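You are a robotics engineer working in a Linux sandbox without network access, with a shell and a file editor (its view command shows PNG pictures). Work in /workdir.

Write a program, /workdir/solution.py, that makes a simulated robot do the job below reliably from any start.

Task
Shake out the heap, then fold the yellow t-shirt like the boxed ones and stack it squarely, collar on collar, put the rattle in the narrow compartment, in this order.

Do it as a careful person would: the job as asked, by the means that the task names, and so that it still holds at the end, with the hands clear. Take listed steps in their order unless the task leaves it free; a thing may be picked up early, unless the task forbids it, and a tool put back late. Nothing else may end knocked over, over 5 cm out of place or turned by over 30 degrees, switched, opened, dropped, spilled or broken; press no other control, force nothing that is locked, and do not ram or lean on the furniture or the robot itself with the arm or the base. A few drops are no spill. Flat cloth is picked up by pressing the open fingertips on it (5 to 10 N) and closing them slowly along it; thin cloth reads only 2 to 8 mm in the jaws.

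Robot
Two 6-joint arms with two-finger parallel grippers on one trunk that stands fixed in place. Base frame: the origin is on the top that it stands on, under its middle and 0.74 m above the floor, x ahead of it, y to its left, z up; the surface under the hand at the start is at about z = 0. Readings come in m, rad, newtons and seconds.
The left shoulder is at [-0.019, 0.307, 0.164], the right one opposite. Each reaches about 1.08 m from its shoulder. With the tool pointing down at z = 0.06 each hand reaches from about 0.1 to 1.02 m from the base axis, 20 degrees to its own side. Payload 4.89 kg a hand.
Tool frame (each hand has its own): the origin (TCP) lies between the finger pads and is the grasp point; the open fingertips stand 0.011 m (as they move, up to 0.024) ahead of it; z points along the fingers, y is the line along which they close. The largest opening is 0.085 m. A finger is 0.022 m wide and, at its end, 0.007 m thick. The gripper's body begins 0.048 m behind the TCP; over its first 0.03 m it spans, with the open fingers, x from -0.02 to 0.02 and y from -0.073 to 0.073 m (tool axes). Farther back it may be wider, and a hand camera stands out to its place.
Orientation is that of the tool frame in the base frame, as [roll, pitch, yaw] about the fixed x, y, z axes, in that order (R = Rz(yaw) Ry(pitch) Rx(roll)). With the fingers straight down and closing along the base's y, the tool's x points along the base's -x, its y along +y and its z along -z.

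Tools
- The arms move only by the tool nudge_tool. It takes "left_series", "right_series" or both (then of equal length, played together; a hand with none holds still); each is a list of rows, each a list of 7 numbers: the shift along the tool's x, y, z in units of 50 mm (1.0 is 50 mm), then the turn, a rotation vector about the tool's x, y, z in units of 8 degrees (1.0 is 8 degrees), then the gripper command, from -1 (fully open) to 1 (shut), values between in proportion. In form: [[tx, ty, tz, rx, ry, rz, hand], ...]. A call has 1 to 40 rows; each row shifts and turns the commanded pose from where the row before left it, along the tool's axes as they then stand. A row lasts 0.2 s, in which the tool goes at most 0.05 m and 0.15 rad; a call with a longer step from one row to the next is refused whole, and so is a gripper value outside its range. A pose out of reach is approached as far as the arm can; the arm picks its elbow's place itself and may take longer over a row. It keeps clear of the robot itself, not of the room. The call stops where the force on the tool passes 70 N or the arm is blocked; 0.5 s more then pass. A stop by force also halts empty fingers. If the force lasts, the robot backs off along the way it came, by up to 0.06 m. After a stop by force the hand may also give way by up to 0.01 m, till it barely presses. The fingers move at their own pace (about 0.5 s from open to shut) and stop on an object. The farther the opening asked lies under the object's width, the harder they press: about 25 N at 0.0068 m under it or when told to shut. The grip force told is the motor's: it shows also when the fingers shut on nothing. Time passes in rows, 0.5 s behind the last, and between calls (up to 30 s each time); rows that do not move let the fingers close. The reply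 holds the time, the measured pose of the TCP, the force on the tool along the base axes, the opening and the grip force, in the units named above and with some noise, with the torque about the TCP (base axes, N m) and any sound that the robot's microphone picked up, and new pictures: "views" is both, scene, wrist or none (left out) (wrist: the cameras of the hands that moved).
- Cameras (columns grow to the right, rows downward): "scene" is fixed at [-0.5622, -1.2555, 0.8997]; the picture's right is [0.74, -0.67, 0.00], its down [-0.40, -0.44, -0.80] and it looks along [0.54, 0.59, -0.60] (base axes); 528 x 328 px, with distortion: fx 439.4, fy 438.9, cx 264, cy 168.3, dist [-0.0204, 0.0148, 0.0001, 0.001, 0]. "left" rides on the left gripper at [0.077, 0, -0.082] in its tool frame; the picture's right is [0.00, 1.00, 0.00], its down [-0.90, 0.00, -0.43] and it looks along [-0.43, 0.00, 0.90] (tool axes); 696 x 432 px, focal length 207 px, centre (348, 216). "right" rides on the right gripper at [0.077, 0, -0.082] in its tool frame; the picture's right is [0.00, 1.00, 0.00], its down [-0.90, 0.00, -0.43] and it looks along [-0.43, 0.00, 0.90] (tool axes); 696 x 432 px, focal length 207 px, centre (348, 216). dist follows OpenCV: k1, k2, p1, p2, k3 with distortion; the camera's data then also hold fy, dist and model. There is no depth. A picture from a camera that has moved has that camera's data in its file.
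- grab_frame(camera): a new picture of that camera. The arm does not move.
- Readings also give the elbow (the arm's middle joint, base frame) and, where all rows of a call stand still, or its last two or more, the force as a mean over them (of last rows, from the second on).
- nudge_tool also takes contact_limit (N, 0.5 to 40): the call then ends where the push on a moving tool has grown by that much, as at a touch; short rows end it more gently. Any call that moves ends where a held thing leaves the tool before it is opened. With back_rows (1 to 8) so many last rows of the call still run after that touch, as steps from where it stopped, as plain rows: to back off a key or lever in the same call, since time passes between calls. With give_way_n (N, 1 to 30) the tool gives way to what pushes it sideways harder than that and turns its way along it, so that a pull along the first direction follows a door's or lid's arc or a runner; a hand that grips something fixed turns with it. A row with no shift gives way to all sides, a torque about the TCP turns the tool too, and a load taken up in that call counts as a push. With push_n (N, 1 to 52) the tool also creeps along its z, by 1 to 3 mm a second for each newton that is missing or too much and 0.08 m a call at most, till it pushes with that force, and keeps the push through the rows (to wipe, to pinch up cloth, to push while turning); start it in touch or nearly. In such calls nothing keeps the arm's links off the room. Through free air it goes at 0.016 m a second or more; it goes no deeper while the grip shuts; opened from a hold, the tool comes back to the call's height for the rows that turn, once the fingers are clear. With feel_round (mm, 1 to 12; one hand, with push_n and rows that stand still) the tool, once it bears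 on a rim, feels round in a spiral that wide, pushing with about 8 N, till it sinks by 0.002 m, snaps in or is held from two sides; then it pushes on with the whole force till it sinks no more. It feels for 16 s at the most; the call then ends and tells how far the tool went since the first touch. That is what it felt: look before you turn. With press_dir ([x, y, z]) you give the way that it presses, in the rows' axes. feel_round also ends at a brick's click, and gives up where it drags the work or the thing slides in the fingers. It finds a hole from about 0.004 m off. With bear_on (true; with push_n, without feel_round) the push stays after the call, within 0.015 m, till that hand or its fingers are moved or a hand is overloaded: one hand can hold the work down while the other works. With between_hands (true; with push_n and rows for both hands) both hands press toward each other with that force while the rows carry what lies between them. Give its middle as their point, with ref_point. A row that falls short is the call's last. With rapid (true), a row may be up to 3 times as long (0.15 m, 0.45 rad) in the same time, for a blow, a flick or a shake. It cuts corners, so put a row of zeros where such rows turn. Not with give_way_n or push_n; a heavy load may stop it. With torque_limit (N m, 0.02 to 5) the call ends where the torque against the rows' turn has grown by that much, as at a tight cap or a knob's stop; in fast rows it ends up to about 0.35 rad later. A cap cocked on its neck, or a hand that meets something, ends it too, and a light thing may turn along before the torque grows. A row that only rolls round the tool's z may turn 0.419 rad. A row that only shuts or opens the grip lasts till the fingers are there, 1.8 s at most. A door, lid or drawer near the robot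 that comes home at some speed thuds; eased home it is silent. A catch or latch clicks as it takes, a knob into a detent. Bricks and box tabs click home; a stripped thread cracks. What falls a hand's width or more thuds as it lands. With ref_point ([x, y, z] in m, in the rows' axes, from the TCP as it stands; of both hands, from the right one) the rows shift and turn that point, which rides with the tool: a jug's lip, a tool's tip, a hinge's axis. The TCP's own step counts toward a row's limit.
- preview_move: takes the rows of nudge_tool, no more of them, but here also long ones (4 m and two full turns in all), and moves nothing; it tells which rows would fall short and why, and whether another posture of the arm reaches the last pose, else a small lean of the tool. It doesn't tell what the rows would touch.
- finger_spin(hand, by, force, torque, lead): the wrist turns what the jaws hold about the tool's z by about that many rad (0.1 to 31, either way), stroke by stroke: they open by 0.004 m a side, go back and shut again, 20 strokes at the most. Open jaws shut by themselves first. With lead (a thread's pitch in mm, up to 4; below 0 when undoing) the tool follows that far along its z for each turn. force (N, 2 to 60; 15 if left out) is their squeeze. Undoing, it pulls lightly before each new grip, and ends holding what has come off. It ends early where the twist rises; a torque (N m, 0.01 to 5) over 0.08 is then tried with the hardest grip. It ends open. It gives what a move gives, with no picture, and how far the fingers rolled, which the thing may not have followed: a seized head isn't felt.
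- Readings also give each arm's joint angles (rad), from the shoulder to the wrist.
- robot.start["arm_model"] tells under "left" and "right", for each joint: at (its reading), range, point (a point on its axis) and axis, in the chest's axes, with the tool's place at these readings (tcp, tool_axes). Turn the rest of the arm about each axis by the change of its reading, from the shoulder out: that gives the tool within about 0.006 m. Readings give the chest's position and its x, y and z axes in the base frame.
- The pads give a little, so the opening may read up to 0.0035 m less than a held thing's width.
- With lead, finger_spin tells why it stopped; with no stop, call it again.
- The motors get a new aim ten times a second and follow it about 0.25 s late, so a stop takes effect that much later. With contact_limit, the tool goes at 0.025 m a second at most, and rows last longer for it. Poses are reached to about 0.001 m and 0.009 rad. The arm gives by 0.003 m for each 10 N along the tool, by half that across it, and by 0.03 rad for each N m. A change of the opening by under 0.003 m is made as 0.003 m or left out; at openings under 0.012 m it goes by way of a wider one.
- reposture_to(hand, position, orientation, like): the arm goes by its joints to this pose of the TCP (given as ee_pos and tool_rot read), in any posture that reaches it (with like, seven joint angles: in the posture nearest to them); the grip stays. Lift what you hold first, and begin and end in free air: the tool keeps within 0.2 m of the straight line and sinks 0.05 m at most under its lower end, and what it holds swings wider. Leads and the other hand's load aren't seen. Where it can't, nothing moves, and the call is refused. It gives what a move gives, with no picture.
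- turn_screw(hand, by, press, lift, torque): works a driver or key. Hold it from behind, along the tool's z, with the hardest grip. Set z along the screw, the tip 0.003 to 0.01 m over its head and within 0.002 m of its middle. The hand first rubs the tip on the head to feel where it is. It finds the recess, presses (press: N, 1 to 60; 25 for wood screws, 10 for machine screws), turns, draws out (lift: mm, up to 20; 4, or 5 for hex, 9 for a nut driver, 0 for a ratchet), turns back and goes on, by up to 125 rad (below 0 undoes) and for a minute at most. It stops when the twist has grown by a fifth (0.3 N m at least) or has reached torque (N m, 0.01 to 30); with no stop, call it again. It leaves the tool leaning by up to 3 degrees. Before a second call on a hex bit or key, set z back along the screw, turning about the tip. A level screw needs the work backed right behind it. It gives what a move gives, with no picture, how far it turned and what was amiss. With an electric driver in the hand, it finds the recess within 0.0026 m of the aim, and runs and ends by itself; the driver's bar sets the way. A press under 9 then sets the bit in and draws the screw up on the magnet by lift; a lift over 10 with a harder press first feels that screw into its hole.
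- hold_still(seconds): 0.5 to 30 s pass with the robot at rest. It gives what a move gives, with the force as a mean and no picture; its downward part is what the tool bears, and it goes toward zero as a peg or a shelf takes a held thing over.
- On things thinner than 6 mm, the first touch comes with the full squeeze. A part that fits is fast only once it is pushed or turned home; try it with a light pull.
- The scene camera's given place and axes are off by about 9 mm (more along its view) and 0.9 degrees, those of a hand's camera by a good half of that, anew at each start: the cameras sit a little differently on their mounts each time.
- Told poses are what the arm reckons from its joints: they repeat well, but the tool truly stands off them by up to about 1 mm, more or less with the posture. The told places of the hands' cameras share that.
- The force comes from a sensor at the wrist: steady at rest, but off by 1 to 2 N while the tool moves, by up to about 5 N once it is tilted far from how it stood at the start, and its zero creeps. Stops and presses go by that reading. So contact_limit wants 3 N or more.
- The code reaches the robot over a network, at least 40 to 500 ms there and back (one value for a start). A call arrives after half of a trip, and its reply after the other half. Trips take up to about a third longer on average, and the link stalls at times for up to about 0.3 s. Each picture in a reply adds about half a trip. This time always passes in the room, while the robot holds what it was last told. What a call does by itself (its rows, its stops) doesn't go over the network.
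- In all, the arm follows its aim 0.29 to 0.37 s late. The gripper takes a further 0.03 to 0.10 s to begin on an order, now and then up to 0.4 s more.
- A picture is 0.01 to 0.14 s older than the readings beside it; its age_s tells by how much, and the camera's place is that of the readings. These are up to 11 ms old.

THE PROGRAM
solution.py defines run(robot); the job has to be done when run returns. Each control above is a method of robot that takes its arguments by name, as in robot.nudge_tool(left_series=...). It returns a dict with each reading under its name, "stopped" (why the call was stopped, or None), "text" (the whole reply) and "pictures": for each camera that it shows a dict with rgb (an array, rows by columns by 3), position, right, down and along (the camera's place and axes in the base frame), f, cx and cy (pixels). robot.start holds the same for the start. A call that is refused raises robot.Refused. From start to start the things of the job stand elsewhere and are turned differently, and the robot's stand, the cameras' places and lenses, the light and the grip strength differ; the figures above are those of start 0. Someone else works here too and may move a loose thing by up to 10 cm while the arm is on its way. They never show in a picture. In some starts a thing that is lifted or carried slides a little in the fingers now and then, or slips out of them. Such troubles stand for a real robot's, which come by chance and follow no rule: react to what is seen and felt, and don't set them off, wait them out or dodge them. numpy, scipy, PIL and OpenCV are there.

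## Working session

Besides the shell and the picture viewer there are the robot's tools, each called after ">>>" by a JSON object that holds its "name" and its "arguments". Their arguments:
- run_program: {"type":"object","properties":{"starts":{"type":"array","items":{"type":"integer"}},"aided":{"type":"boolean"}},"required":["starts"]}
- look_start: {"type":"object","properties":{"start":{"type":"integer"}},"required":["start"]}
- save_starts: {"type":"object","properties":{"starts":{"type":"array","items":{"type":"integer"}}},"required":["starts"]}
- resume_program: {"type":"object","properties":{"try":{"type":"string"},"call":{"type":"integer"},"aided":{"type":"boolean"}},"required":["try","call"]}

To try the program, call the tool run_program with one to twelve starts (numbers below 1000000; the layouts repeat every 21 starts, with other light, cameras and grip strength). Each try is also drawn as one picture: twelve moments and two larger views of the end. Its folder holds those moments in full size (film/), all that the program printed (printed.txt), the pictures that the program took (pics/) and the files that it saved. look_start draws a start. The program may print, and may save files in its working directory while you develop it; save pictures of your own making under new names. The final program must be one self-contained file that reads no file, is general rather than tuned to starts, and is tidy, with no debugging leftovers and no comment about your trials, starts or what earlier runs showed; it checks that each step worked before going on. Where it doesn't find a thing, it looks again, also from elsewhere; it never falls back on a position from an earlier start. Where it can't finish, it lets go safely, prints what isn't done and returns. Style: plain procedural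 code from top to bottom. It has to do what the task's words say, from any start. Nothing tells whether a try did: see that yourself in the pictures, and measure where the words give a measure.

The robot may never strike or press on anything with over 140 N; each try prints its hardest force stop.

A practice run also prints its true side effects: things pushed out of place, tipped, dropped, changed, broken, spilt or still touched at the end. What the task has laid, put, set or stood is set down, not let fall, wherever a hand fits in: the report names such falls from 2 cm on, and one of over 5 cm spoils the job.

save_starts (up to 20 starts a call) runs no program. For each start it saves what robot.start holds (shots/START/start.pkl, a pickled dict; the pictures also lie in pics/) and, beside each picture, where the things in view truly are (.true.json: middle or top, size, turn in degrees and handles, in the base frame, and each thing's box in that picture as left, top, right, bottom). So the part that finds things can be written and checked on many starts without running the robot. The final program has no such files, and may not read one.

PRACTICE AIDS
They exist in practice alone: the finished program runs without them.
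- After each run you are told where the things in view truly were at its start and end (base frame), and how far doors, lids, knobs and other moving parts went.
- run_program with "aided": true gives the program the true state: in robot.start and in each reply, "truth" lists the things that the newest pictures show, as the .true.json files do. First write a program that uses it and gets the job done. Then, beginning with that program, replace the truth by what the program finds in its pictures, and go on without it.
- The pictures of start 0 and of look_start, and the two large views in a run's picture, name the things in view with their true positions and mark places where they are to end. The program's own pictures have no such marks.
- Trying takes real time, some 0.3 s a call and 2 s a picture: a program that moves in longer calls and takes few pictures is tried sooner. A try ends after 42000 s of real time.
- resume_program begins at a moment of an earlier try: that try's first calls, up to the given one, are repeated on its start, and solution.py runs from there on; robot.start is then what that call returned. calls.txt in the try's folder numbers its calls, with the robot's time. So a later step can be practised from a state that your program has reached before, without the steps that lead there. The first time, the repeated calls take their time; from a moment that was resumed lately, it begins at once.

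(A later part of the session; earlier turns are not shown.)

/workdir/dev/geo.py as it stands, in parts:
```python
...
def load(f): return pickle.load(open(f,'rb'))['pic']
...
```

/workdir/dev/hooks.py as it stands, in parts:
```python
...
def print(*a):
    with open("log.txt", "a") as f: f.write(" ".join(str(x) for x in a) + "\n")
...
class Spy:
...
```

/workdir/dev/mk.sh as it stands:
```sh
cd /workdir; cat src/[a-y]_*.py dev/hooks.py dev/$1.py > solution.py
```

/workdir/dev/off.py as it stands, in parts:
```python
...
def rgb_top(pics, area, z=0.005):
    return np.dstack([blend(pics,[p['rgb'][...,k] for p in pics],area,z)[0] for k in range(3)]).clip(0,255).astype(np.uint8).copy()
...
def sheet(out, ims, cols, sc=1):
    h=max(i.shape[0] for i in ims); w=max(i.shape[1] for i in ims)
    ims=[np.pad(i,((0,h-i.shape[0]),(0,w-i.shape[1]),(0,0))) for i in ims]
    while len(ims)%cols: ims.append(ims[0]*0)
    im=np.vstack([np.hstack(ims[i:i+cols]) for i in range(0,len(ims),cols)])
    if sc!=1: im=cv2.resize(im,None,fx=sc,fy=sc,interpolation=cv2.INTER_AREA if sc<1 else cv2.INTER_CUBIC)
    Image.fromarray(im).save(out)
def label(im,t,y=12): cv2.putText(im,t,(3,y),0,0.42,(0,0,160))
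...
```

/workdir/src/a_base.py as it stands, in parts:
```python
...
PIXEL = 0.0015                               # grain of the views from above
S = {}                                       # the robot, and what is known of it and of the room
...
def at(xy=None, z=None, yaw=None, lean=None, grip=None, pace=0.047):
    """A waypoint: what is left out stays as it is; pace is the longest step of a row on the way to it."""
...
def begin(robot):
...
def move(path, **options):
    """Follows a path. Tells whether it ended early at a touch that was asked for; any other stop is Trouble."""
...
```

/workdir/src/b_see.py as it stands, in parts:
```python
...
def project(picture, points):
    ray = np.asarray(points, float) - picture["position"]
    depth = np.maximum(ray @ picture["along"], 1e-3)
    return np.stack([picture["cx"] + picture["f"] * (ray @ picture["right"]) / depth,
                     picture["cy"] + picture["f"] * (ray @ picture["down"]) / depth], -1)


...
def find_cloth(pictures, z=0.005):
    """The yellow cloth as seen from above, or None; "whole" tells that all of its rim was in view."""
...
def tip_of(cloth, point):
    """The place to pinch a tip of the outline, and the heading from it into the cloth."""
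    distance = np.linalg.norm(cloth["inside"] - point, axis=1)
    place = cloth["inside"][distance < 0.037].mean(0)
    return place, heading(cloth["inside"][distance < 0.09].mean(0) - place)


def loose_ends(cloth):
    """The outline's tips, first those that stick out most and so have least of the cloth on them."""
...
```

View /workdir/v/a.png

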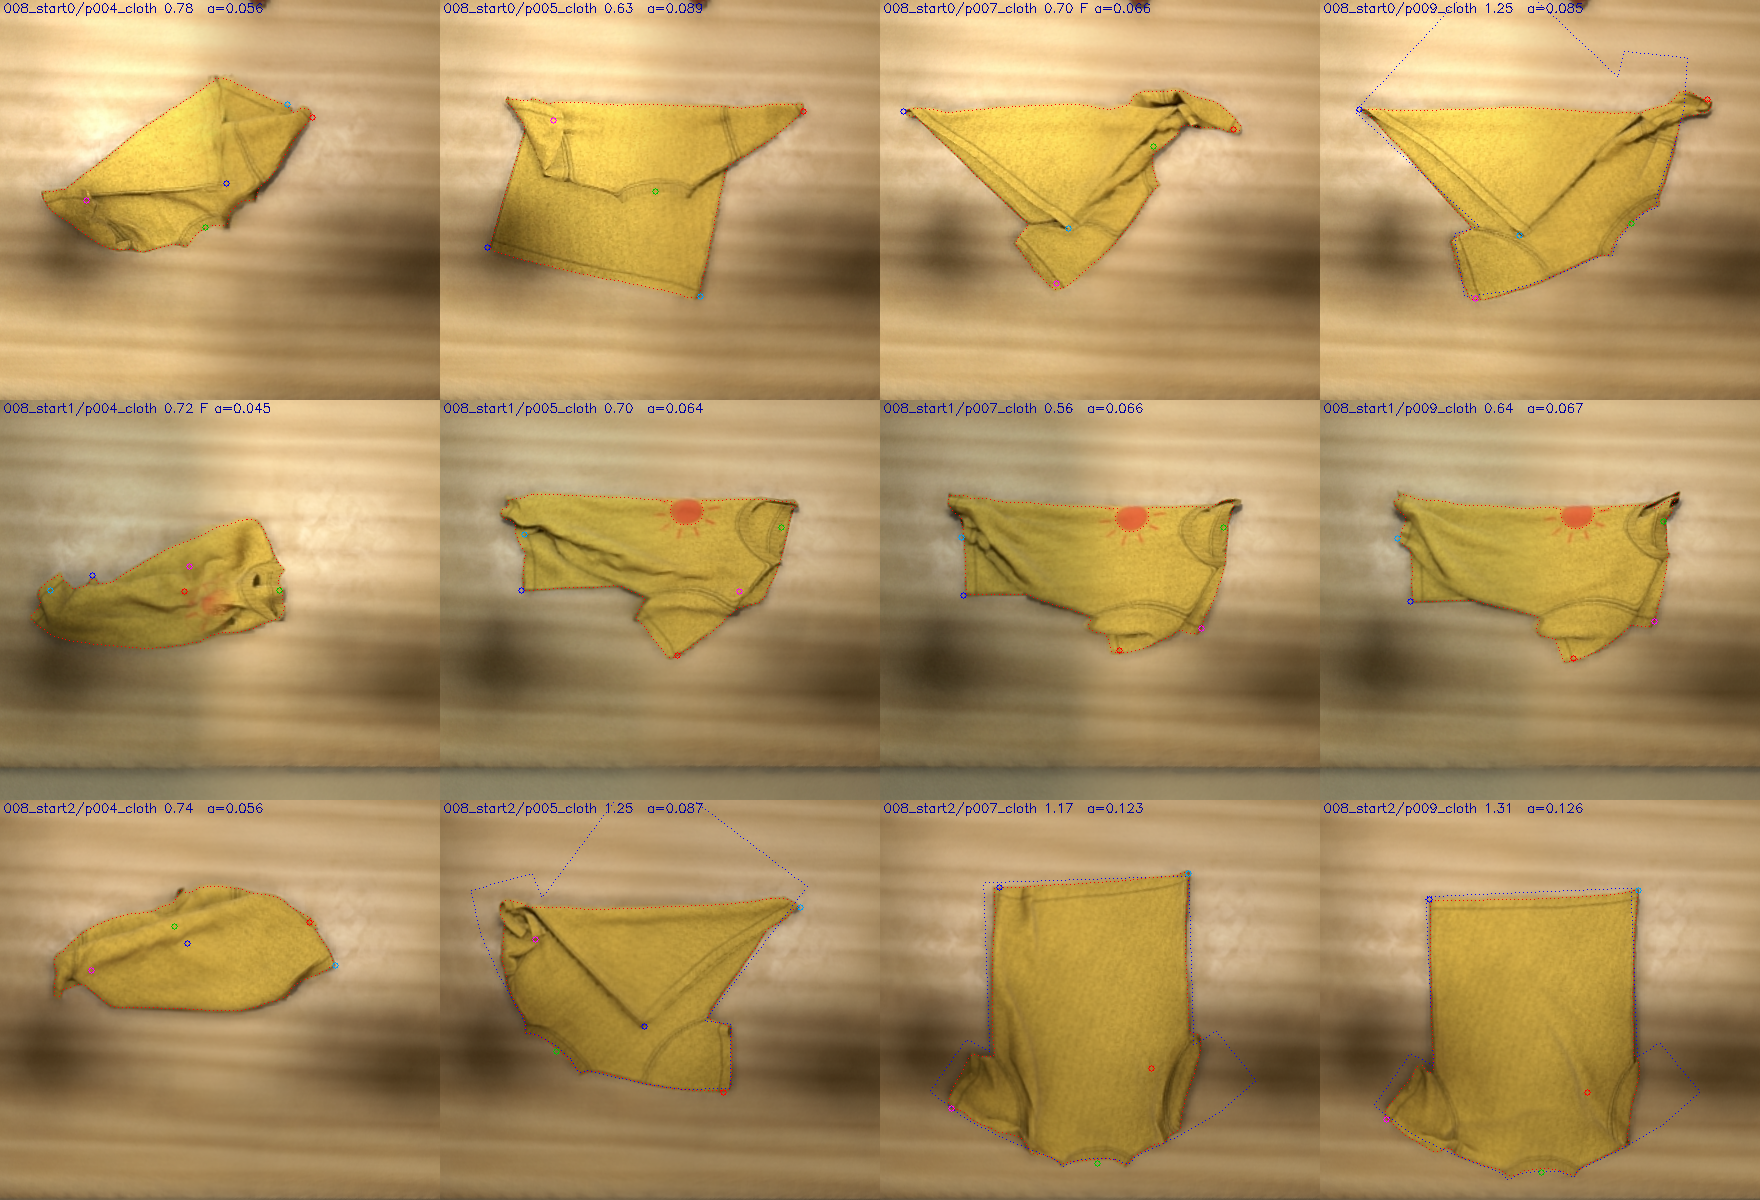

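View /workdir/v/b.png

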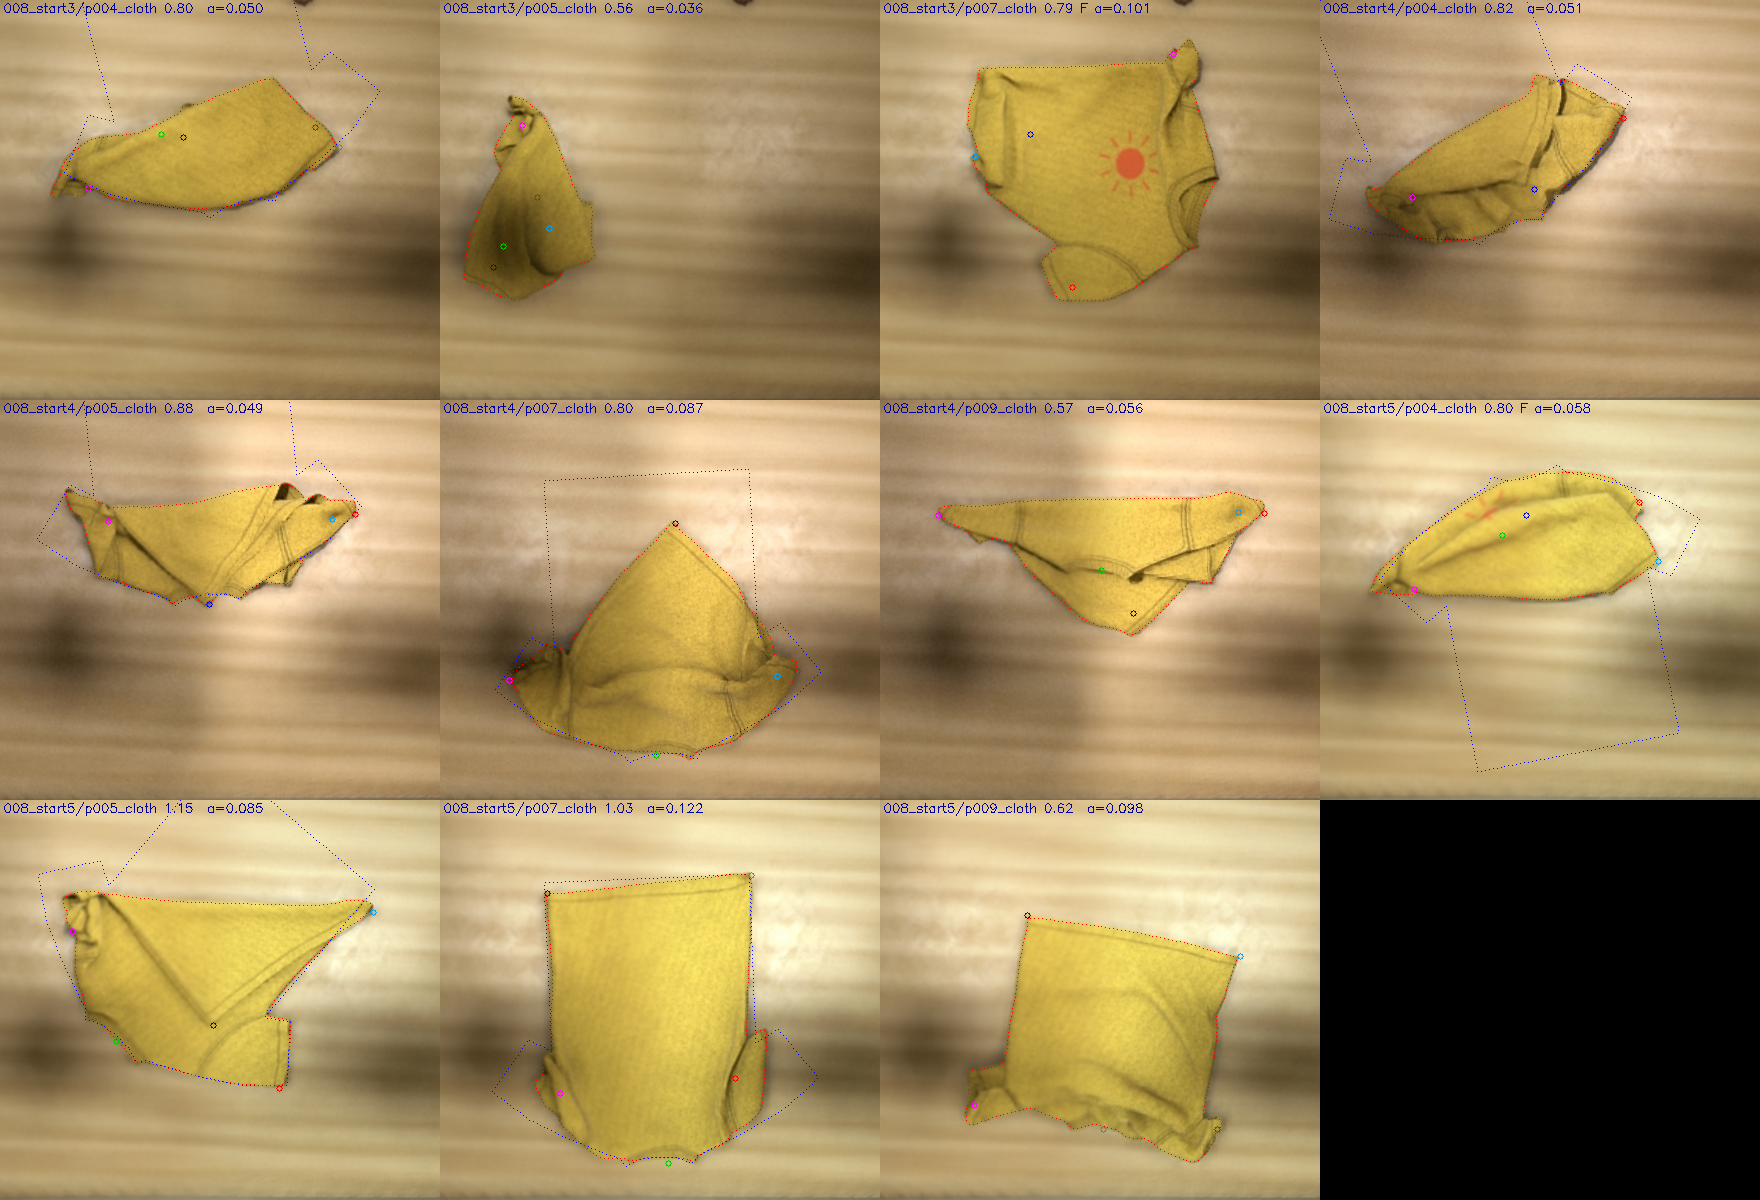

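```bash
cd /workdir && cat > /tmp/h.py <<'E'
exec(open('/workdir/dev/off.py').read())
ims=[]
for f in ['2/p006','2/p008','5/p006','5/p008','4/p006','0/p006']:
    d=pickle.load(open('runs/008_start%s_scene.pkl'%f,'rb')); im=d['pic']['rgb']
    im=cv2.resize(im[10:210,130:330],None,fx=3,fy=3,interpolation=cv2.INTER_CUBIC); label(im,f); ims.append(im)
sheet('v/a.png',ims,3,1)
E
python /tmp/h.py; sed -n 1,60p runs/008_start3/log.txt | cut -c1-220 | grep -v cloth; cat dev/off.py dev/dry.py
```

```text
start 3
  1 move  9 rows t=2.5 dt=2.5 real 7 l [0.429 0.27  0.314] w=0.0851 F=[0.7, 0.2, -0.7] r [ 0.46  -0.621  0.314] w=0.0851 F=[-0.7, 0.6, -0.4] 
wall 0.739
  4 move  8 rows t=6.7 dt=4.2 real 9 l [0.422 0.361 0.224] w=0.0851 F=[0.3, 0.0, -0.3] r [ 0.318 -0.799  0.273] w=0.0851 F=[-0.5, 0.7, -0.8] 
  6 move  5 rows t=9.8 dt=3.1 real 7 l [0.419 0.359 0.224] w=0.0851 F=[1.0, 0.5, -0.8] r [ 0.318 -0.68   0.273] w=0.0851 F=[-0.2, -0.1, -0.6] 
  p001 pile {'origin': array([ 0.336, -0.764]), 'axis': array([-0.952,  0.306]), 'length': np.float64(0.21345054186838264), 'width': np.float64(0.1728460367695357), 'top': np.float64(0.03500000000000002)} [{'name': 'narr
  8 move  9 rows t=13.1 dt=3.3 real 9 l [0.42  0.36  0.224] w=0.0851 F=[0.3, 0.2, -0.6] r [ 0.601 -0.753  0.244] w=0.0851 F=[-0.8, -0.1, -0.2] 
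  plan room 0.035 cpu 0.0 {'right': array([  0.49 ,  -0.707,  -0.003, -24.476,   0.   ,   0.   ,   0.045])}  
 10 move 10 rows t=17.2 dt=4.1 real 90 l [0.42  0.36  0.225] w=0.0851 F=[0.1, 0.2, -0.2] r [ 0.492 -0.707  0.024] w=0.0451 F=[-2.4, 1.9, 11.8] 
 11 move 21 rows t=22.3 dt=5.1 real 189 r [ 0.347 -0.291  0.485] w=0.0031 F=[-0.7, 0.5, -0.3] 
 12 move  8 rows t=24.7 dt=2.4 real 54 r [ 0.35  -0.29   0.484] w=0.0031 F=[-0.4, 0.0, -0.3] 
 13 move 40 rows t=33.5 dt=8.8 real 244 r [ 0.418 -0.279  0.117] w=0.0451 F=[-0.5, -0.1, -0.7] 
 14 move  1 rows t=34.6 dt=1.1 real 4 r [ 0.42  -0.28   0.154] w=0.0451 F=[-0.9, 0.8, -0.6] 
 15 move 13 rows t=38.1 dt=3.5 real 9 l [0.429 0.099 0.315] w=0.0851 F=[0.4, 0.4, -0.4] r [ 0.43  -0.181  0.313] w=0.0851 F=[-0.7, 0.3, -0.5] 
  plan room 0.022 cpu 0.0 {'left': array([  0.356,   0.123,  -0.003, -93.855,   0.   ,   0.   ,   0.045]), 'right': array([  0.418,  -0.264,  -0.003, 119.896,   0.   ,   0.   ,   0.045])} 0 -1
 18 move 10 rows t=42.6 dt=4.5 real 45 l [0.357 0.122 0.024] w=0.0451 F=[-0.6, 1.5, 10.9] r [ 0.419 -0.264  0.024] w=0.0451 F=[-1.3, 0.7, 5.1] 
 19 move 14 rows t=46.2 dt=3.6 real 157 l [0.31  0.154 0.343] w=0.0076 F=[0.5, 0.3, -1.0] r [ 0.309 -0.234  0.344] w=0.0048 F=[-0.6, 0.9, -1.2] 
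 20 move 16 rows t=48.6 dt=2.4 real 112 l [0.31  0.182 0.344] w=0.0000 F=[0.3, 0.6, -0.8] r [ 0.311 -0.262  0.344] w=0.0048 F=[-0.8, -0.6, -0.7] stopped in row 8 (right hand): the force on the tool changed by as much as 
 21 move  9 rows t=51.2 dt=2.6 real 79 l [0.31  0.176 0.344] w=0.0000 F=[0.7, 0.3, -0.7] r [ 0.309 -0.256  0.344] w=0.0048 F=[-0.2, -0.2, -0.1] 
 22 move 25 rows t=57.0 dt=5.8 real 167 l [0.299 0.176 0.154] w=0.0456 F=[0.4, 0.2, -0.5] r [ 0.3   -0.257  0.154] w=0.0456 F=[-0.7, -0.3, -0.2] 
 23 move  7 rows t=59.3 dt=2.3 real 7 l [0.431 0.099 0.314] w=0.0851 F=[0.8, -0.1, -0.5] r [ 0.43  -0.18   0.314] w=0.0851 F=[-0.6, 0.6, -0.2] 
   score 0.56 front False col 0.1/0.8 sho 0.0/1.0 sle 0.0/0.9 cuf 0.0/0.4 sid 0.0/0.0 hem 0.0/0.0
  plan room 0.027 cpu 0.4 {'left': array([ 0.303, -0.239, -0.003,  8.716,  0.   ,  0.   ,  0.045]), 'right': array([ 0.57 , -0.246, -0.003,  2.915,  0.   ,  0.   ,  0.045])} 0 -1
 26 move 31 rows t=68.3 dt=9.0 real 39 l [ 0.304 -0.239  0.022] w=0.0451 F=[0.0, 1.2, 1.9] r [ 0.57  -0.246  0.025] w=0.0456 F=[-3.4, 0.8, 10.7] 
 27 move  1 rows t=69.3 dt=1.0 real 30 l [ 0.304 -0.239  0.022] w=0.0459 F=[1.1, 3.6, 8.9] 
 28 move 18 rows t=73.8 dt=4.5 real 158 l [0.31  0.094 0.341] w=0.0048 F=[0.2, -0.1, -1.0] r [ 0.31  -0.173  0.344] w=0.0031 F=[-0.5, -0.5, -0.3] 
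 29 move 28 rows t=76.1 dt=2.3 real 75 l [0.311 0.12  0.345] w=0.0048 F=[0.3, -0.9, -0.9] r [ 0.311 -0.2    0.344] w=0.0031 F=[-0.5, 1.9, -0.5] stopped in row 8 (right hand): the force on the tool changed by as much as w
 30 move  9 rows t=78.8 dt=2.7 real 69 l [0.309 0.114 0.344] w=0.0048 F=[0.5, -0.1, -0.4] r [ 0.31  -0.194  0.345] w=0.0031 F=[-0.2, 0.6, 0.0] 
  peek p006 {'centre': [0.317, -0.031, 0.214], 'corners': [[0.29, 0.148, 0.166], [0.31, -0.222, 0.308], [0.339, -0.224, 0.185], [0.312, 0.143, 0.17]], 'top_z': 0.361, 'own_corners': [[0.287, -0.129, 0.222], [0.33, -0.22,
 32 move 26 rows t=85.2 dt=6.4 real 189 l [0.244 0.113 0.154] w=0.0451 F=[-0.2, 0.7, -0.3] r [ 0.244 -0.193  0.154] w=0.0451 F=[-0.9, 0.1, -0.6] 
 33 move 25 rows t=91.1 dt=5.9 real 22 l [0.431 0.1   0.315] w=0.0848 F=[0.4, -0.1, -0.8] r [ 0.43  -0.18   0.315] w=0.0837 F=[-1.1, 0.8, 0.3] 
   score 0.79 front True col 1.0/1.0 sho 0.8/0.8 sle 0.4/0.0 cuf 0.0/0.2 sid 0.2/0.0 hem 0.0/0.0
Traceback (most recent call last):
  File "solution.py", line 993, in run
  File "solution.py", line 792, in shake_by_far_ends
    shake_by_two(grips, 0.31, 0.54, lambda swing: -1)
    ~~~~~~~~~~~~^^^^^^^^^^^^^^^^^^^^^^^^^^^^^^^^^^^^^
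  File "solution.py", line 779, in shake_by_two
    plan = first_clear(plans())
  File "solution.py", line 961, in first_clear
    t0 = time.process_time(); p = _first_clear(plans); print("  plan room %.3f cpu %.1f" % (p["room"], time.process_time() - t0), {h: v[:7] for h, v in p["spots"].items()}, p.get("lean", ""), p.get("way_to_lay", "")); re
                                  ~~~~~~~~~~~~^^^^^^^
  File "solution.py", line 657, in first_clear

# offline helpers: load the source parts and feed them saved pictures
import sys, pickle, glob, time, json, os
from PIL import Image
for f in sorted(glob.glob('/workdir/src/[a-y]_*.py')): exec(compile(open(f).read(), f, 'exec'))
np.set_printoptions(precision=3, suppress=True, linewidth=200)
class Rb:
    class Refused(Exception): pass
    def __init__(s, st): s.start=pickle.load(open(f'/workdir/shots/{st%21 if st%21<20 else 0}/start.pkl','rb'))
    def grab_frame(s, camera): return {'pictures':{camera:s.pic}}
def feed(pic, hand='right'):
    A=np.array([[0,1,0],[-0.9026,0,-0.4305],[-0.4305,0,0.9026]]); B=np.array([pic['right'],pic['down'],pic['along']])
    R=B.T@A; S['tool'][hand]=(pic['position']-R@[0.077,0,-0.082],R); S['robot'].pic=pic
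    return take_picture(hand)
def old(f, hand='right'): return feed(pickle.load(open(f,'rb'))['pic'],hand)
def rgb_top(pics, area, z=0.005):
    return np.dstack([blend(pics,[p['rgb'][...,k] for p in pics],area,z)[0] for k in range(3)]).clip(0,255).astype(np.uint8).copy()
def dots(im, area, pts, c, r=0):
    for q in np.atleast_2d(pts): cv2.circle(im,(int(round((q[1]-area[1])/PIXEL)),int(round((q[0]-area[0])/PIXEL))),r,c,1)
def sheet(out, ims, cols, sc=1):
    h=max(i.shape[0] for i in ims); w=max(i.shape[1] for i in ims)
    ims=[np.pad(i,((0,h-i.shape[0]),(0,w-i.shape[1]),(0,0))) for i in ims]
    while len(ims)%cols: ims.append(ims[0]*0)
    im=np.vstack([np.hstack(ims[i:i+cols]) for i in range(0,len(ims),cols)])
    if sc!=1: im=cv2.resize(im,None,fx=sc,fy=sc,interpolation=cv2.INTER_AREA if sc<1 else cv2.INTER_CUBIC)
    Image.fromarray(im).save(out)
def label(im,t,y=12): cv2.putText(im,t,(3,y),0,0.42,(0,0,160))
def shows(sh): return ' '.join('%s %.1f/%.1f'%(k[:3],*sh['shows'][k]) for k in ('collar','shoulder','sleeve','cuff','side','hem'))
# kinematics-only dry run of the steps on drawn shirts
exec(open('/workdir/dev/off.py').read())
class Dry(Rb):
    def __init__(s, st):
        Rb.__init__(s, st); s.r=dict(s.start); s.t=0; s.rows=0
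    def nudge_tool(s, views='none', rapid=False, **kw):
        r=dict(s.r)
        for h in HANDS:
            rows=kw.get(h+'_series')
            if not rows: continue
            assert len(rows)<=40
            p=np.array(r[h+'_ee_pos']); R=Rotation.from_euler('xyz',r[h+'_tool_rot']).as_matrix(); q=np.array(r[h+'_joint angles'])
            for w in rows:
                w=np.array(w); k=3 if rapid else 1
                assert np.linalg.norm(w[:3])<=k+1e-6 and np.linalg.norm(w[3:6])*np.radians(8)<=0.15*k+1e-6 and abs(w[6])<=1,w
                p=p+R@w[:3]*0.05; R=R@turn(w[3:6]*np.radians(8)); S['tool'][h]=(p,R); q2=angles_for(h,q,measured_pose(h)); assert q2 is not None,('reach',h,p); q=q2
            r[h+'_ee_pos']=list(p); r[h+'_tool_rot']=list(Rotation.from_matrix(R).as_euler('xyz')); r[h+'_joint angles']=list(q); r[h+'_width']=max(0.004,(1-w[6])/2*0.085); n=len(rows)
            r[h+'_force']=[0,0,8 if p[2]<0.04 else 0]
        s.t+=0.2*n+0.9; s.r=r; r['stopped']=None; return r
def drawn(poly):
    area=(-0.1,-1.0,0.75,0.56); m=np.zeros((567,1040),np.uint8)
    cv2.fillPoly(m,[np.int32(((np.array(poly)-area[:2])/PIXEL)[:,::-1])],1); c=shape_of(m>0,area); c['print']=[]; c['whole']=True; return c
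def drawn_shirt(o,a):
    sh={'origin':np.array(o,float),'axis':along(a),'front_up':False}; return drawn(on_shirt(sh,*pattern()[0].T)),sh
_fc=first_clear
def first_clear(plans):
    t0=time.time(); p=_fc(plans); print('   room %.3f cpu %.1f'%(p['room'],time.time()-t0),{h:v[:6] for h,v in p['spots'].items()},p.get('lean',''),p.get('way_to_lay',''), {h:v[-1][:6] for h,v in row_poses(p['path']).items()} if 0 else ''); return p
def tryit(name,f,*a):
    t=S['robot'].t; print(name)
    try: f(*a); print('   sim %.0f'%(S['robot'].t-t))
    except Trouble as e: print('   TROUBLE',e)
def why(path):
    rows, angles = row_poses(path), dict(S["angles"]); balls = {hand: arm_balls(hand, angles[hand]) for hand in HANDS}; least=(1,'')
    for i in range(len(next(iter(rows.values())))):
        for hand in rows:
            q=angles[hand]; angles[hand] = angles_for(hand, q, rows[hand][i])
            if angles[hand] is None: return 'reach %s %s from %s'%(hand,rows[hand][i],q)
            b=balls[hand] = arm_balls(hand, angles[hand]); g=[room_gap(x[None]) for x in b]; k=np.argmin(g)
            least=min(least,(g[k],'room %s ball %d %s at %s'%(hand,k,b[k],rows[hand][i])))
            least=min(least,(gap_between(b[:6],b[-6:])-0.01,'self %s at %s'%(hand,rows[hand][i])))
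        l, r = balls["left"][:, None], balls["right"][None]
        d=np.linalg.norm(l[..., :3] - r[..., :3], axis=2) - l[..., 3] - r[..., 3]-0.01
        least=min(least,(d.min(),'arms %s at %s'%(np.unravel_index(d.argmin(),d.shape),[rows[h][i][:6] for h in rows])))
    return '%.3f %s'%least
_cl=clearance; VERB=[0]
def clearance(path):
    c=_cl(path)
    if VERB[0]>0 and c<0.012: VERB[0]-=1; print('     ',why(path))
    return c
def layout(st):
    th=[t for f in glob.glob(f'/workdir/shots/{st}/pics/*.true.json') for t in json.load(open(f))['things']]
    n=[t for t in th if 'narrow' in t['name']]; r=[t for t in th if t['name']=='rattle']
    if not n: return None,r
    a=wrap(n[0]['yaw']+90,180); pc=np.array(n[0]['top'][:2])+0.173*along(a)
    return {'origin':pc+along(a)*0.115,'axis':-along(a),'length':0.229,'width':0.189,'top':0.046,'c':pc,'a':a,'comp':np.array(n[0]['top'][:2])},r
```

View /workdir/v/a.png

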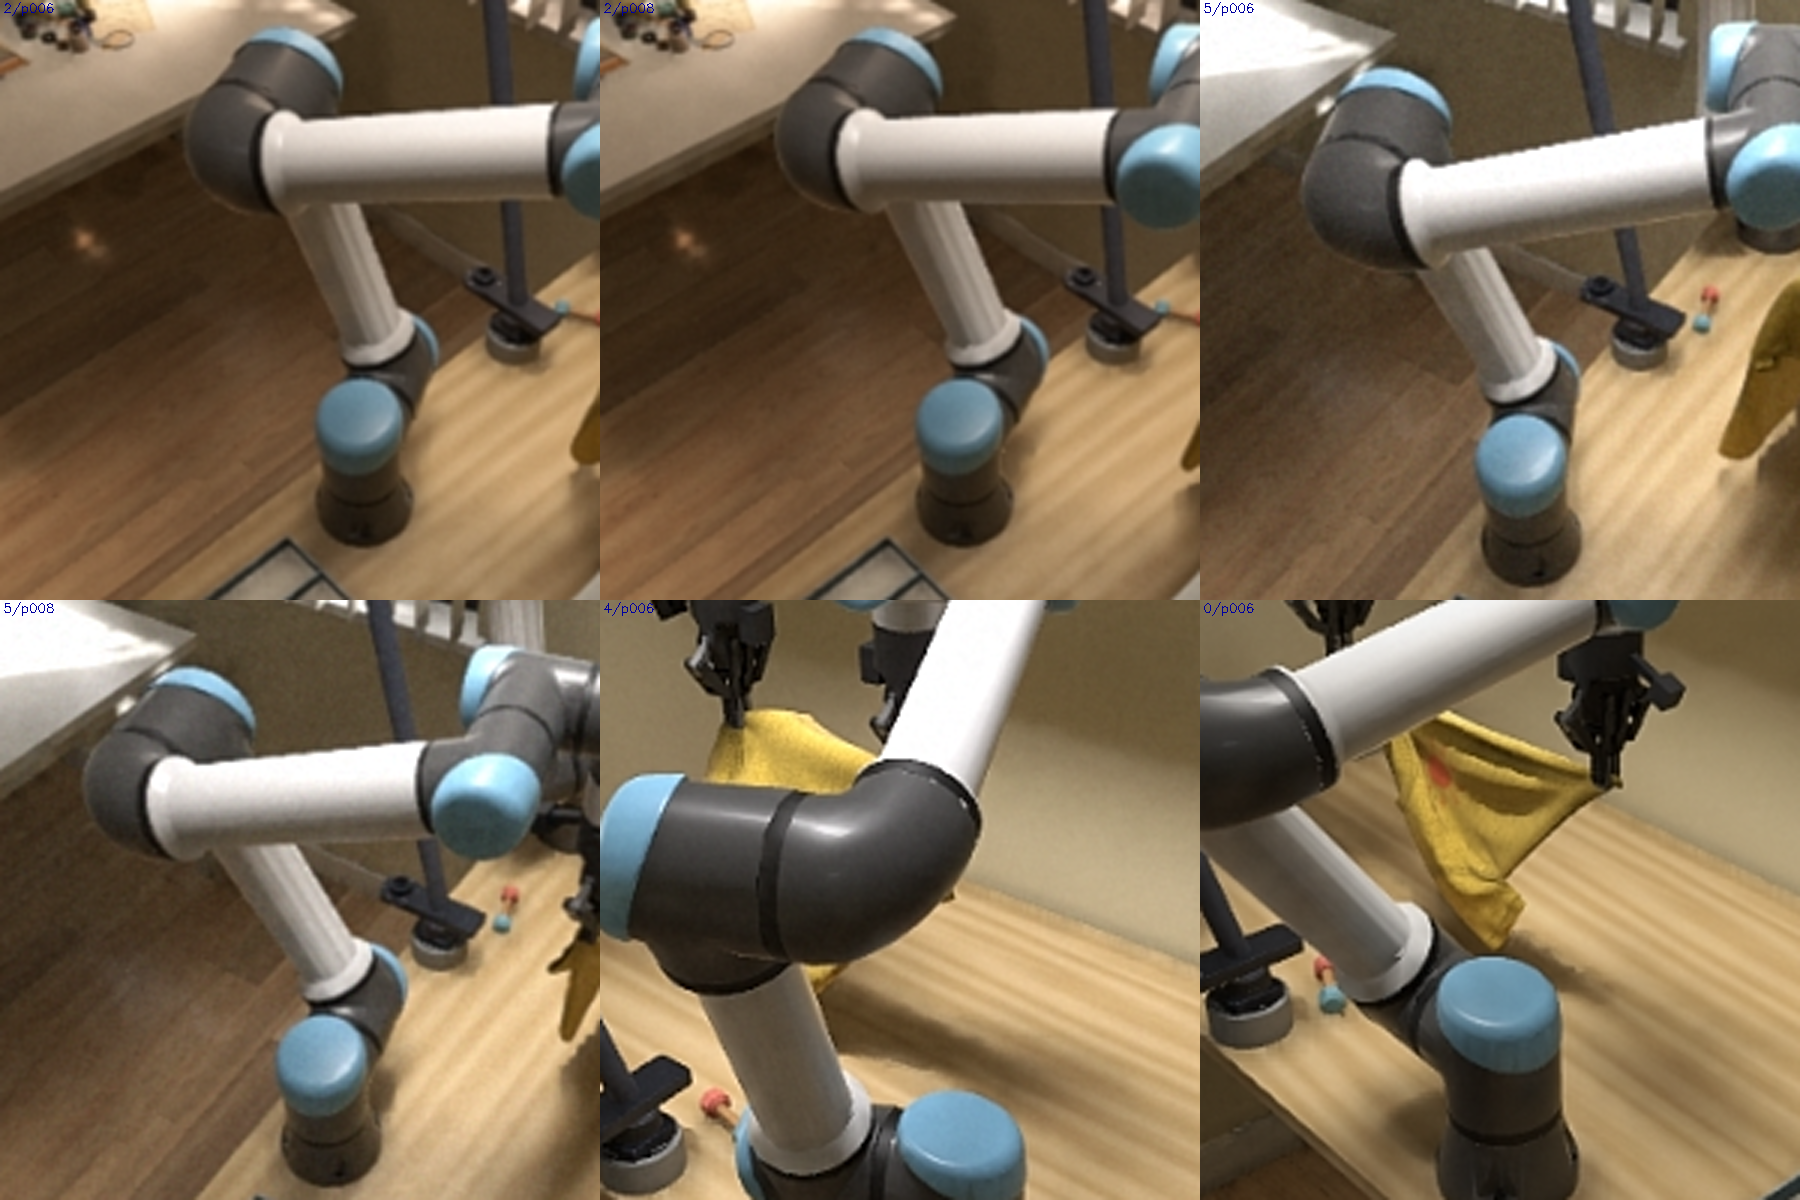

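```bash
cd /workdir && cat > /tmp/h.py <<'E'
exec(open('/workdir/dev/off.py').read())
ims=[]
for f in ['2/p006','2/p008','5/p006','5/p008','4/p006','0/p006']:
    d=pickle.load(open('runs/008_start%s_scene.pkl'%f,'rb')); im=np.pad(d['pic']['rgb'],((100,100),(100,100),(0,0)))
    c=(project(d['pic'],[0.31,-0.04,0.22])+100).astype(int)
    im=cv2.resize(im[c[1]-90:c[1]+90,c[0]-90:c[0]+90],None,fx=3,fy=3,interpolation=cv2.INTER_CUBIC); label(im,f); ims.append(im)
    t=[t for t in d['truth'] if t['name'].startswith('yellow')][0]; print(f,t['own_corners'],t['neck'],{h:v[:4] for h,v in d['pose'].items()})
sheet('v/a.png',ims,3,1)
E
python /tmp/h.py; python - <<'E'
import pickle
d=pickle.load(open('/workdir/runs/008_start2/p009_cloth.pkl','rb'))
for t in d['truth']: print(t)
E
cat runs/008_start2/printed.txt | head -30
```

```text
2/p006 [[0.239, -0.15, 0.059], [0.246, 0.095, 0.04], [0.329, 0.056, 0.282], [0.265, -0.182, 0.328]] [0.353, -0.039, 0.38] {'left': array([0.31 , 0.059, 0.4  , 0.531]), 'right': array([ 0.31 , -0.139,  0.4  ,  0.531])}
2/p008 [[0.275, -0.171, 0.069], [0.233, 0.106, 0.07], [0.301, 0.042, 0.367], [0.307, -0.226, 0.348]] [0.355, -0.031, 0.382] {'left': array([ 0.31 ,  0.098,  0.4  , 45.66 ]), 'right': array([  0.31 ,  -0.178,   0.4  , -44.34 ])}
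5/p006 [[0.23, -0.158, 0.065], [0.237, 0.033, 0.042], [0.334, 0.071, 0.283], [0.329, -0.156, 0.335]] [0.357, -0.028, 0.388] {'left': array([0.31 , 0.062, 0.4  , 3.545]), 'right': array([ 0.31 , -0.142,  0.4  ,  3.545])}
5/p008 [[0.288, -0.135, 0.091], [0.306, 0.173, 0.132], [0.324, 0.153, 0.345], [0.294, -0.217, 0.374]] [0.375, -0.02, 0.261] {'left': array([ 0.31 ,  0.144,  0.4  , -8.253]), 'right': array([ 0.31 , -0.224,  0.4  , -8.253])}
4/p006 [[0.278, -0.003, 0.087], [0.333, 0.158, 0.291], [0.315, 0.171, 0.306], [0.262, -0.218, 0.324]] [0.333, -0.039, 0.411] {'left': array([  0.31 ,   0.092,   0.4  , -84.287]), 'right': array([ 0.31 , -0.172,  0.4  , 95.713])}
0/p006 [[0.311, -0.319, 0.327], [0.324, -0.064, 0.143], [0.312, 0.233, 0.328], [0.288, -0.11, 0.052]] [0.272, 0.064, 0.238] {'left': array([  0.31 ,   0.216,   0.32 , -92.488]), 'right': array([ 0.31 , -0.296,  0.32 , 93.931])}
{'name': 'yellow t-shirt', 'centre': [0.505, -0.043, 0.004], 'corners': [[0.275, 0.117, 0.013], [0.289, -0.197, 0.003], [0.619, -0.261, 0.008], [0.662, 0.102, 0.003]], 'top_z': 0.024, 'own_corners': [[0.289, -0.197, 0.003], [0.275, 0.117, 0.013], [0.578, 0.04, 0.001], [0.619, -0.261, 0.008]], 'lies_open': 0.87, 'neck': [0.698, -0.029, 0.002]}
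{'name': 'rattle', 'centre': [0.047, 0.137, 0.016], 'size': [0.102, 0.031, 0.031], 'yaw': -155.0, 'tilt': 0, 'foot_top_z': [0.0, 0.031]}
{'name': 'narrow compartment', 'top': [0.067, -0.681, 0.004], 'size': [0.26, 0.076], 'yaw': -91.0}
```

View /workdir/v/a.png

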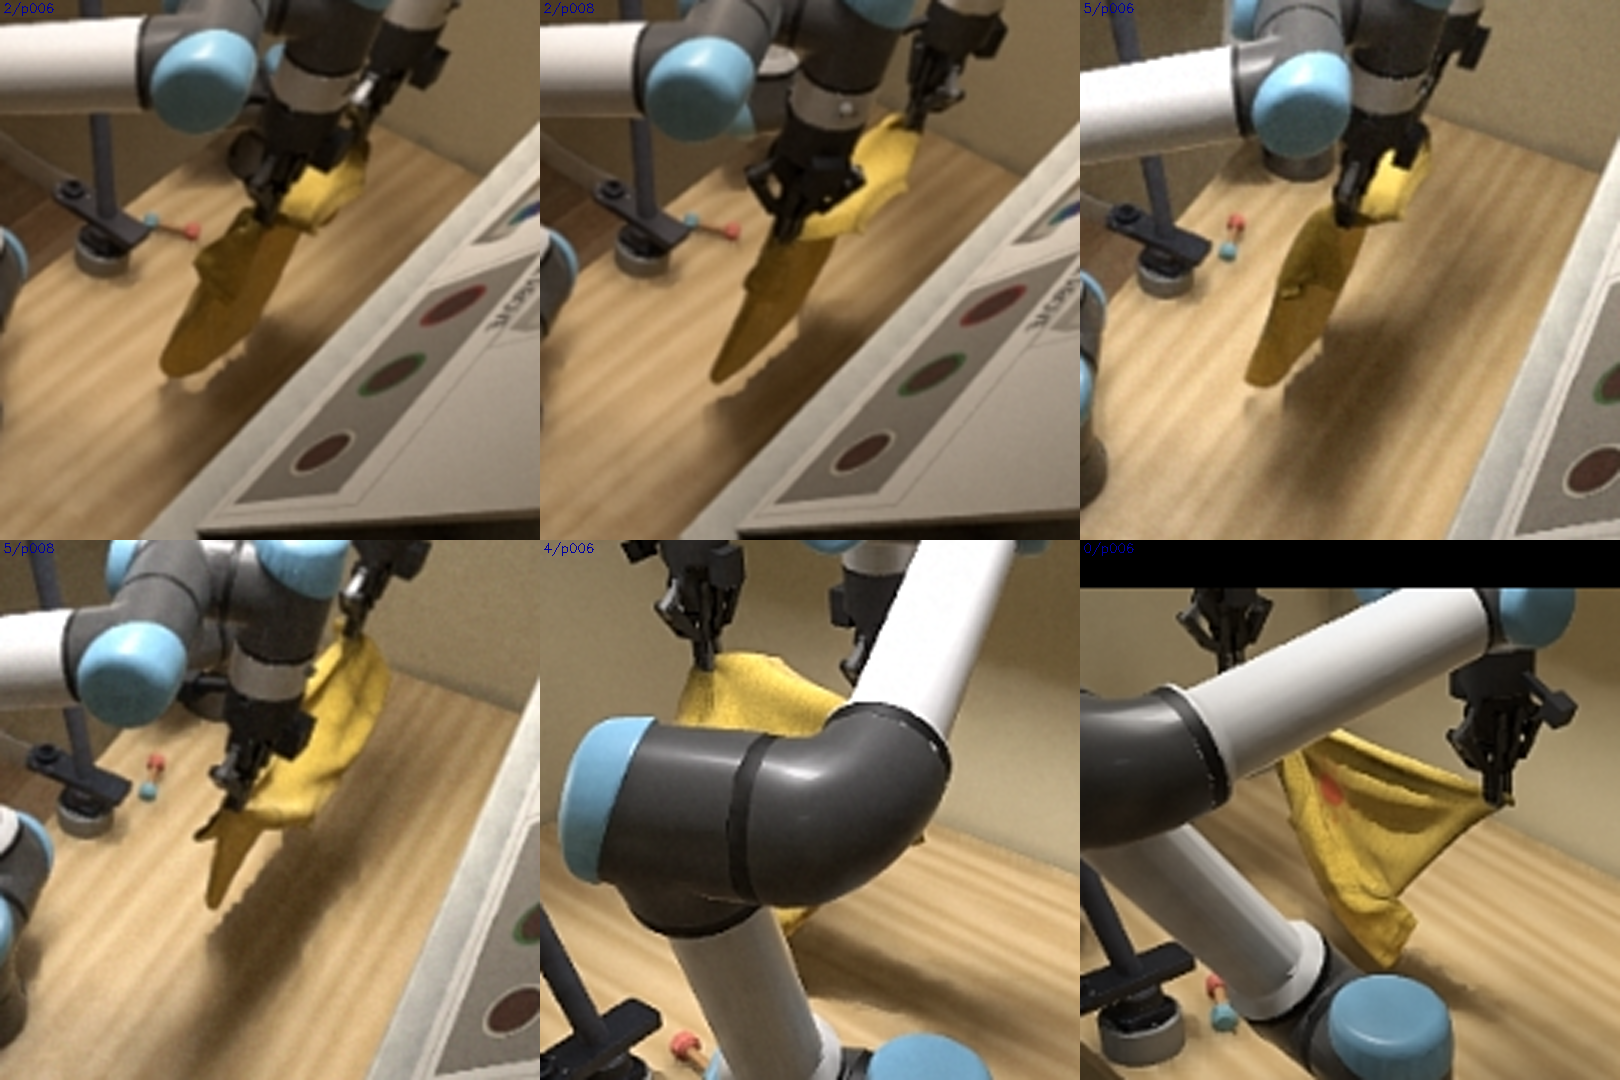

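```bash
cd /workdir && cat > dev/e6.py <<'E'
def run(robot):
    import os
    print("begin", time.time(), os.getcwd(), os.path.exists("/workdir/shots/0/start.pkl"), sorted(robot.start.keys()))
    begin(Spy(robot))
    for k in range(2):
        move({"left": [at(z=0.25), at(z=0.30)]})
    print("end", time.time())
E
sh dev/mk.sh e6; head -12 runs/008_start2/calls.txt | cut -c1-150
```

```text
1 2.7 s nudge_tool
2 2.8 s grab_frame
3 2.9 s grab_frame
4 5.2 s nudge_tool
5 5.3 s grab_frame
6 7.0 s nudge_tool
7 7.1 s grab_frame
8 9.9 s nudge_tool
9 9.9 s grab_frame
10 15.4 s nudge_tool
11 21.9 s nudge_tool
12 24.2 s nudge_tool
```

>>> {"name": "resume_program", "arguments": {"try": "008_start2", "call": 1, "aided": true}}

```text
start 2: the program ran to its end; ended at 5 s after 2 calls; force stops 0; side effects: none; picture: runs/009_start2/film.png
truly, at the start (base frame, m): yellow t-shirt middle [0.553, -0.654, 0.028], its own corners (two of the hem, then the upper outer ends) [[0.49, -0.635, 0.002], [0.519, -0.723, 0.002], [0.549, -0.75, 0.001], [0.51, -0.571, 0.001]], the middle of its top edge [0.653, -0.674, 0.002], 20% lying open; rattle middle [0.047, 0.137, 0.016], turned -155.0 degrees; narrow compartment top [0.067, -0.681, 0.004], turned -91.0 degrees; folded red t-shirt middle [0.24, -0.688, 0.035], turned -91.0 degrees; folded green t-shirt middle [0.247, -0.688, 0.014], turned -92.0 degrees; keepsake box middle [0.205, -0.685, 0.015], turned -91.0 degrees
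truly, at the end (base frame, m): yellow t-shirt middle [0.553, -0.654, 0.028], its own corners (two of the hem, then the upper outer ends) [[0.49, -0.635, 0.002], [0.519, -0.723, 0.002], [0.549, -0.75, 0.001], [0.51, -0.571, 0.001]], the middle of its top edge [0.653, -0.674, 0.002], 20% lying open; rattle middle [0.047, 0.137, 0.016], turned -155.0 degrees; narrow compartment top [0.067, -0.681, 0.004], turned -91.0 degrees; folded red t-shirt middle [0.24, -0.688, 0.035], turned -91.0 degrees; folded green t-shirt middle [0.247, -0.688, 0.014], turned -92.0 degrees; keepsake box middle [0.205, -0.685, 0.015], turned -91.0 degrees
```

>>> {"name": "resume_program", "arguments": {"try": "008_start5", "call": 1, "aided": true}}

```text
start 5: the program ran to its end; ended at 6 s after 2 calls; force stops 0; side effects: none; picture: runs/010_start5/film.png
truly, at the start (base frame, m): yellow t-shirt middle [0.52, -0.647, 0.028], its own corners (two of the hem, then the upper outer ends) [[0.456, -0.633, 0.002], [0.489, -0.718, 0.002], [0.521, -0.744, 0.001], [0.472, -0.567, 0.001]], the middle of its top edge [0.621, -0.663, 0.002], 21% lying open; rattle middle [0.059, 0.137, 0.016], turned -73.0 degrees; narrow compartment top [0.077, -0.684, 0.004], turned -86.0 degrees; folded red t-shirt middle [0.25, -0.673, 0.035], turned -85.0 degrees; folded green t-shirt middle [0.259, -0.668, 0.014], turned -86.0 degrees; keepsake box middle [0.214, -0.674, 0.015], turned -86.0 degrees
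truly, at the end (base frame, m): yellow t-shirt middle [0.52, -0.647, 0.028], its own corners (two of the hem, then the upper outer ends) [[0.456, -0.633, 0.002], [0.489, -0.718, 0.002], [0.521, -0.744, 0.001], [0.472, -0.567, 0.001]], the middle of its top edge [0.621, -0.663, 0.002], 21% lying open; rattle middle [0.059, 0.137, 0.016], turned -73.0 degrees; narrow compartment top [0.077, -0.684, 0.004], turned -86.0 degrees; folded red t-shirt middle [0.25, -0.673, 0.035], turned -85.0 degrees; folded green t-shirt middle [0.259, -0.668, 0.014], turned -86.0 degrees; keepsake box middle [0.214, -0.674, 0.015], turned -86.0 degrees
```

```bash
cd /workdir; ls runs | tail -4; for d in $(ls -d runs/* | tail -2); do cat $d/log.txt | cut -c1-600; done
```

```text
008_start4
008_start5
009_start2
010_start5
begin 1798666415.74692 /workdir/runs/009_start2 True ['arm_model', 'chest axes', 'chest position', "left joints allow a turn about the tool's z of", 'left_ee_pos', 'left_elbow', 'left_finger_force', 'left_force', 'left_ft_torque', 'left_joint angles', 'left_tool_rot', 'left_width', 'pictures', "right joints allow a turn about the tool's z of", 'right_ee_pos', 'right_elbow', 'right_finger_force', 'right_force', 'right_ft_torque', 'right_joint angles', 'right_tool_rot', 'right_width', 'stopped', 't', 'text', 'truth']
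  1 move  3 rows t=4.0 dt=1.3 real 2 l [0.43  0.27  0.325] w=0.0853 F=[0.7, -0.7, -0.2] 
  2 move  4 rows t=5.4 dt=1.4 real 3 l [0.43  0.27  0.324] w=0.0853 F=[0.4, -0.1, -0.2] 
end 1798666420.8884275
begin 1798666470.5683596 /workdir/runs/010_start5 True ['arm_model', 'chest axes', 'chest position', "left joints allow a turn about the tool's z of", 'left_ee_pos', 'left_elbow', 'left_finger_force', 'left_force', 'left_ft_torque', 'left_joint angles', 'left_tool_rot', 'left_width', 'pictures', "right joints allow a turn about the tool's z of", 'right_ee_pos', 'right_elbow', 'right_finger_force', 'right_force', 'right_ft_torque', 'right_joint angles', 'right_tool_rot', 'right_width', 'stopped', 't', 'text', 'truth']
  1 move  3 rows t=4.3 dt=1.5 real 4 l [0.43  0.27  0.324] w=0.0853 F=[-0.5, 0.4, -0.7] 
  2 move  4 rows t=6.0 dt=1.7 real 4 l [0.43  0.27  0.324] w=0.0853 F=[0.1, -0.1, -1.1] 
end 1798666478.271829
```

```bash
cd /workdir && cat > /tmp/h.py <<'E'
exec(open('/workdir/dev/off.py').read())
ims=[]
for st in range(6):
    d=pickle.load(open('runs/008_start%d/p003_cloth.pkl'%st,'rb')); S['wall']=d['wall']; P=d['pictures']; c=find_cloth(P)
    m=c['inside'].mean(0); area=(m[0]-0.16,m[1]-0.16,m[0]+0.16,m[1]+0.16); im=rgb_top(P,area)
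    e=loose_ends(c); crowd=cKDTree(c['inside']).query_ball_point(np.array(e),0.045,return_length=True)
    im=cv2.resize(im,None,fx=2.5,fy=2.5,interpolation=cv2.INTER_CUBIC)
    for k,q in enumerate(e):
        p,inw=tip_of(c,q)
        cv2.putText(im,'%d:%d'%(k,crowd[k]),(int((q[1]-area[1])/PIXEL*2.5),int((q[0]-area[0])/PIXEL*2.5)),0,0.5,(0,0,255))
        cv2.circle(im,(int((p[1]-area[1])/PIXEL*2.5),int((p[0]-area[0])/PIXEL*2.5)),3,(255,0,0))
    label(im,str(st)); ims.append(im)
sheet('v/a.png',ims,3,1)
E
python /tmp/h.py
```

```text
(no output)
```

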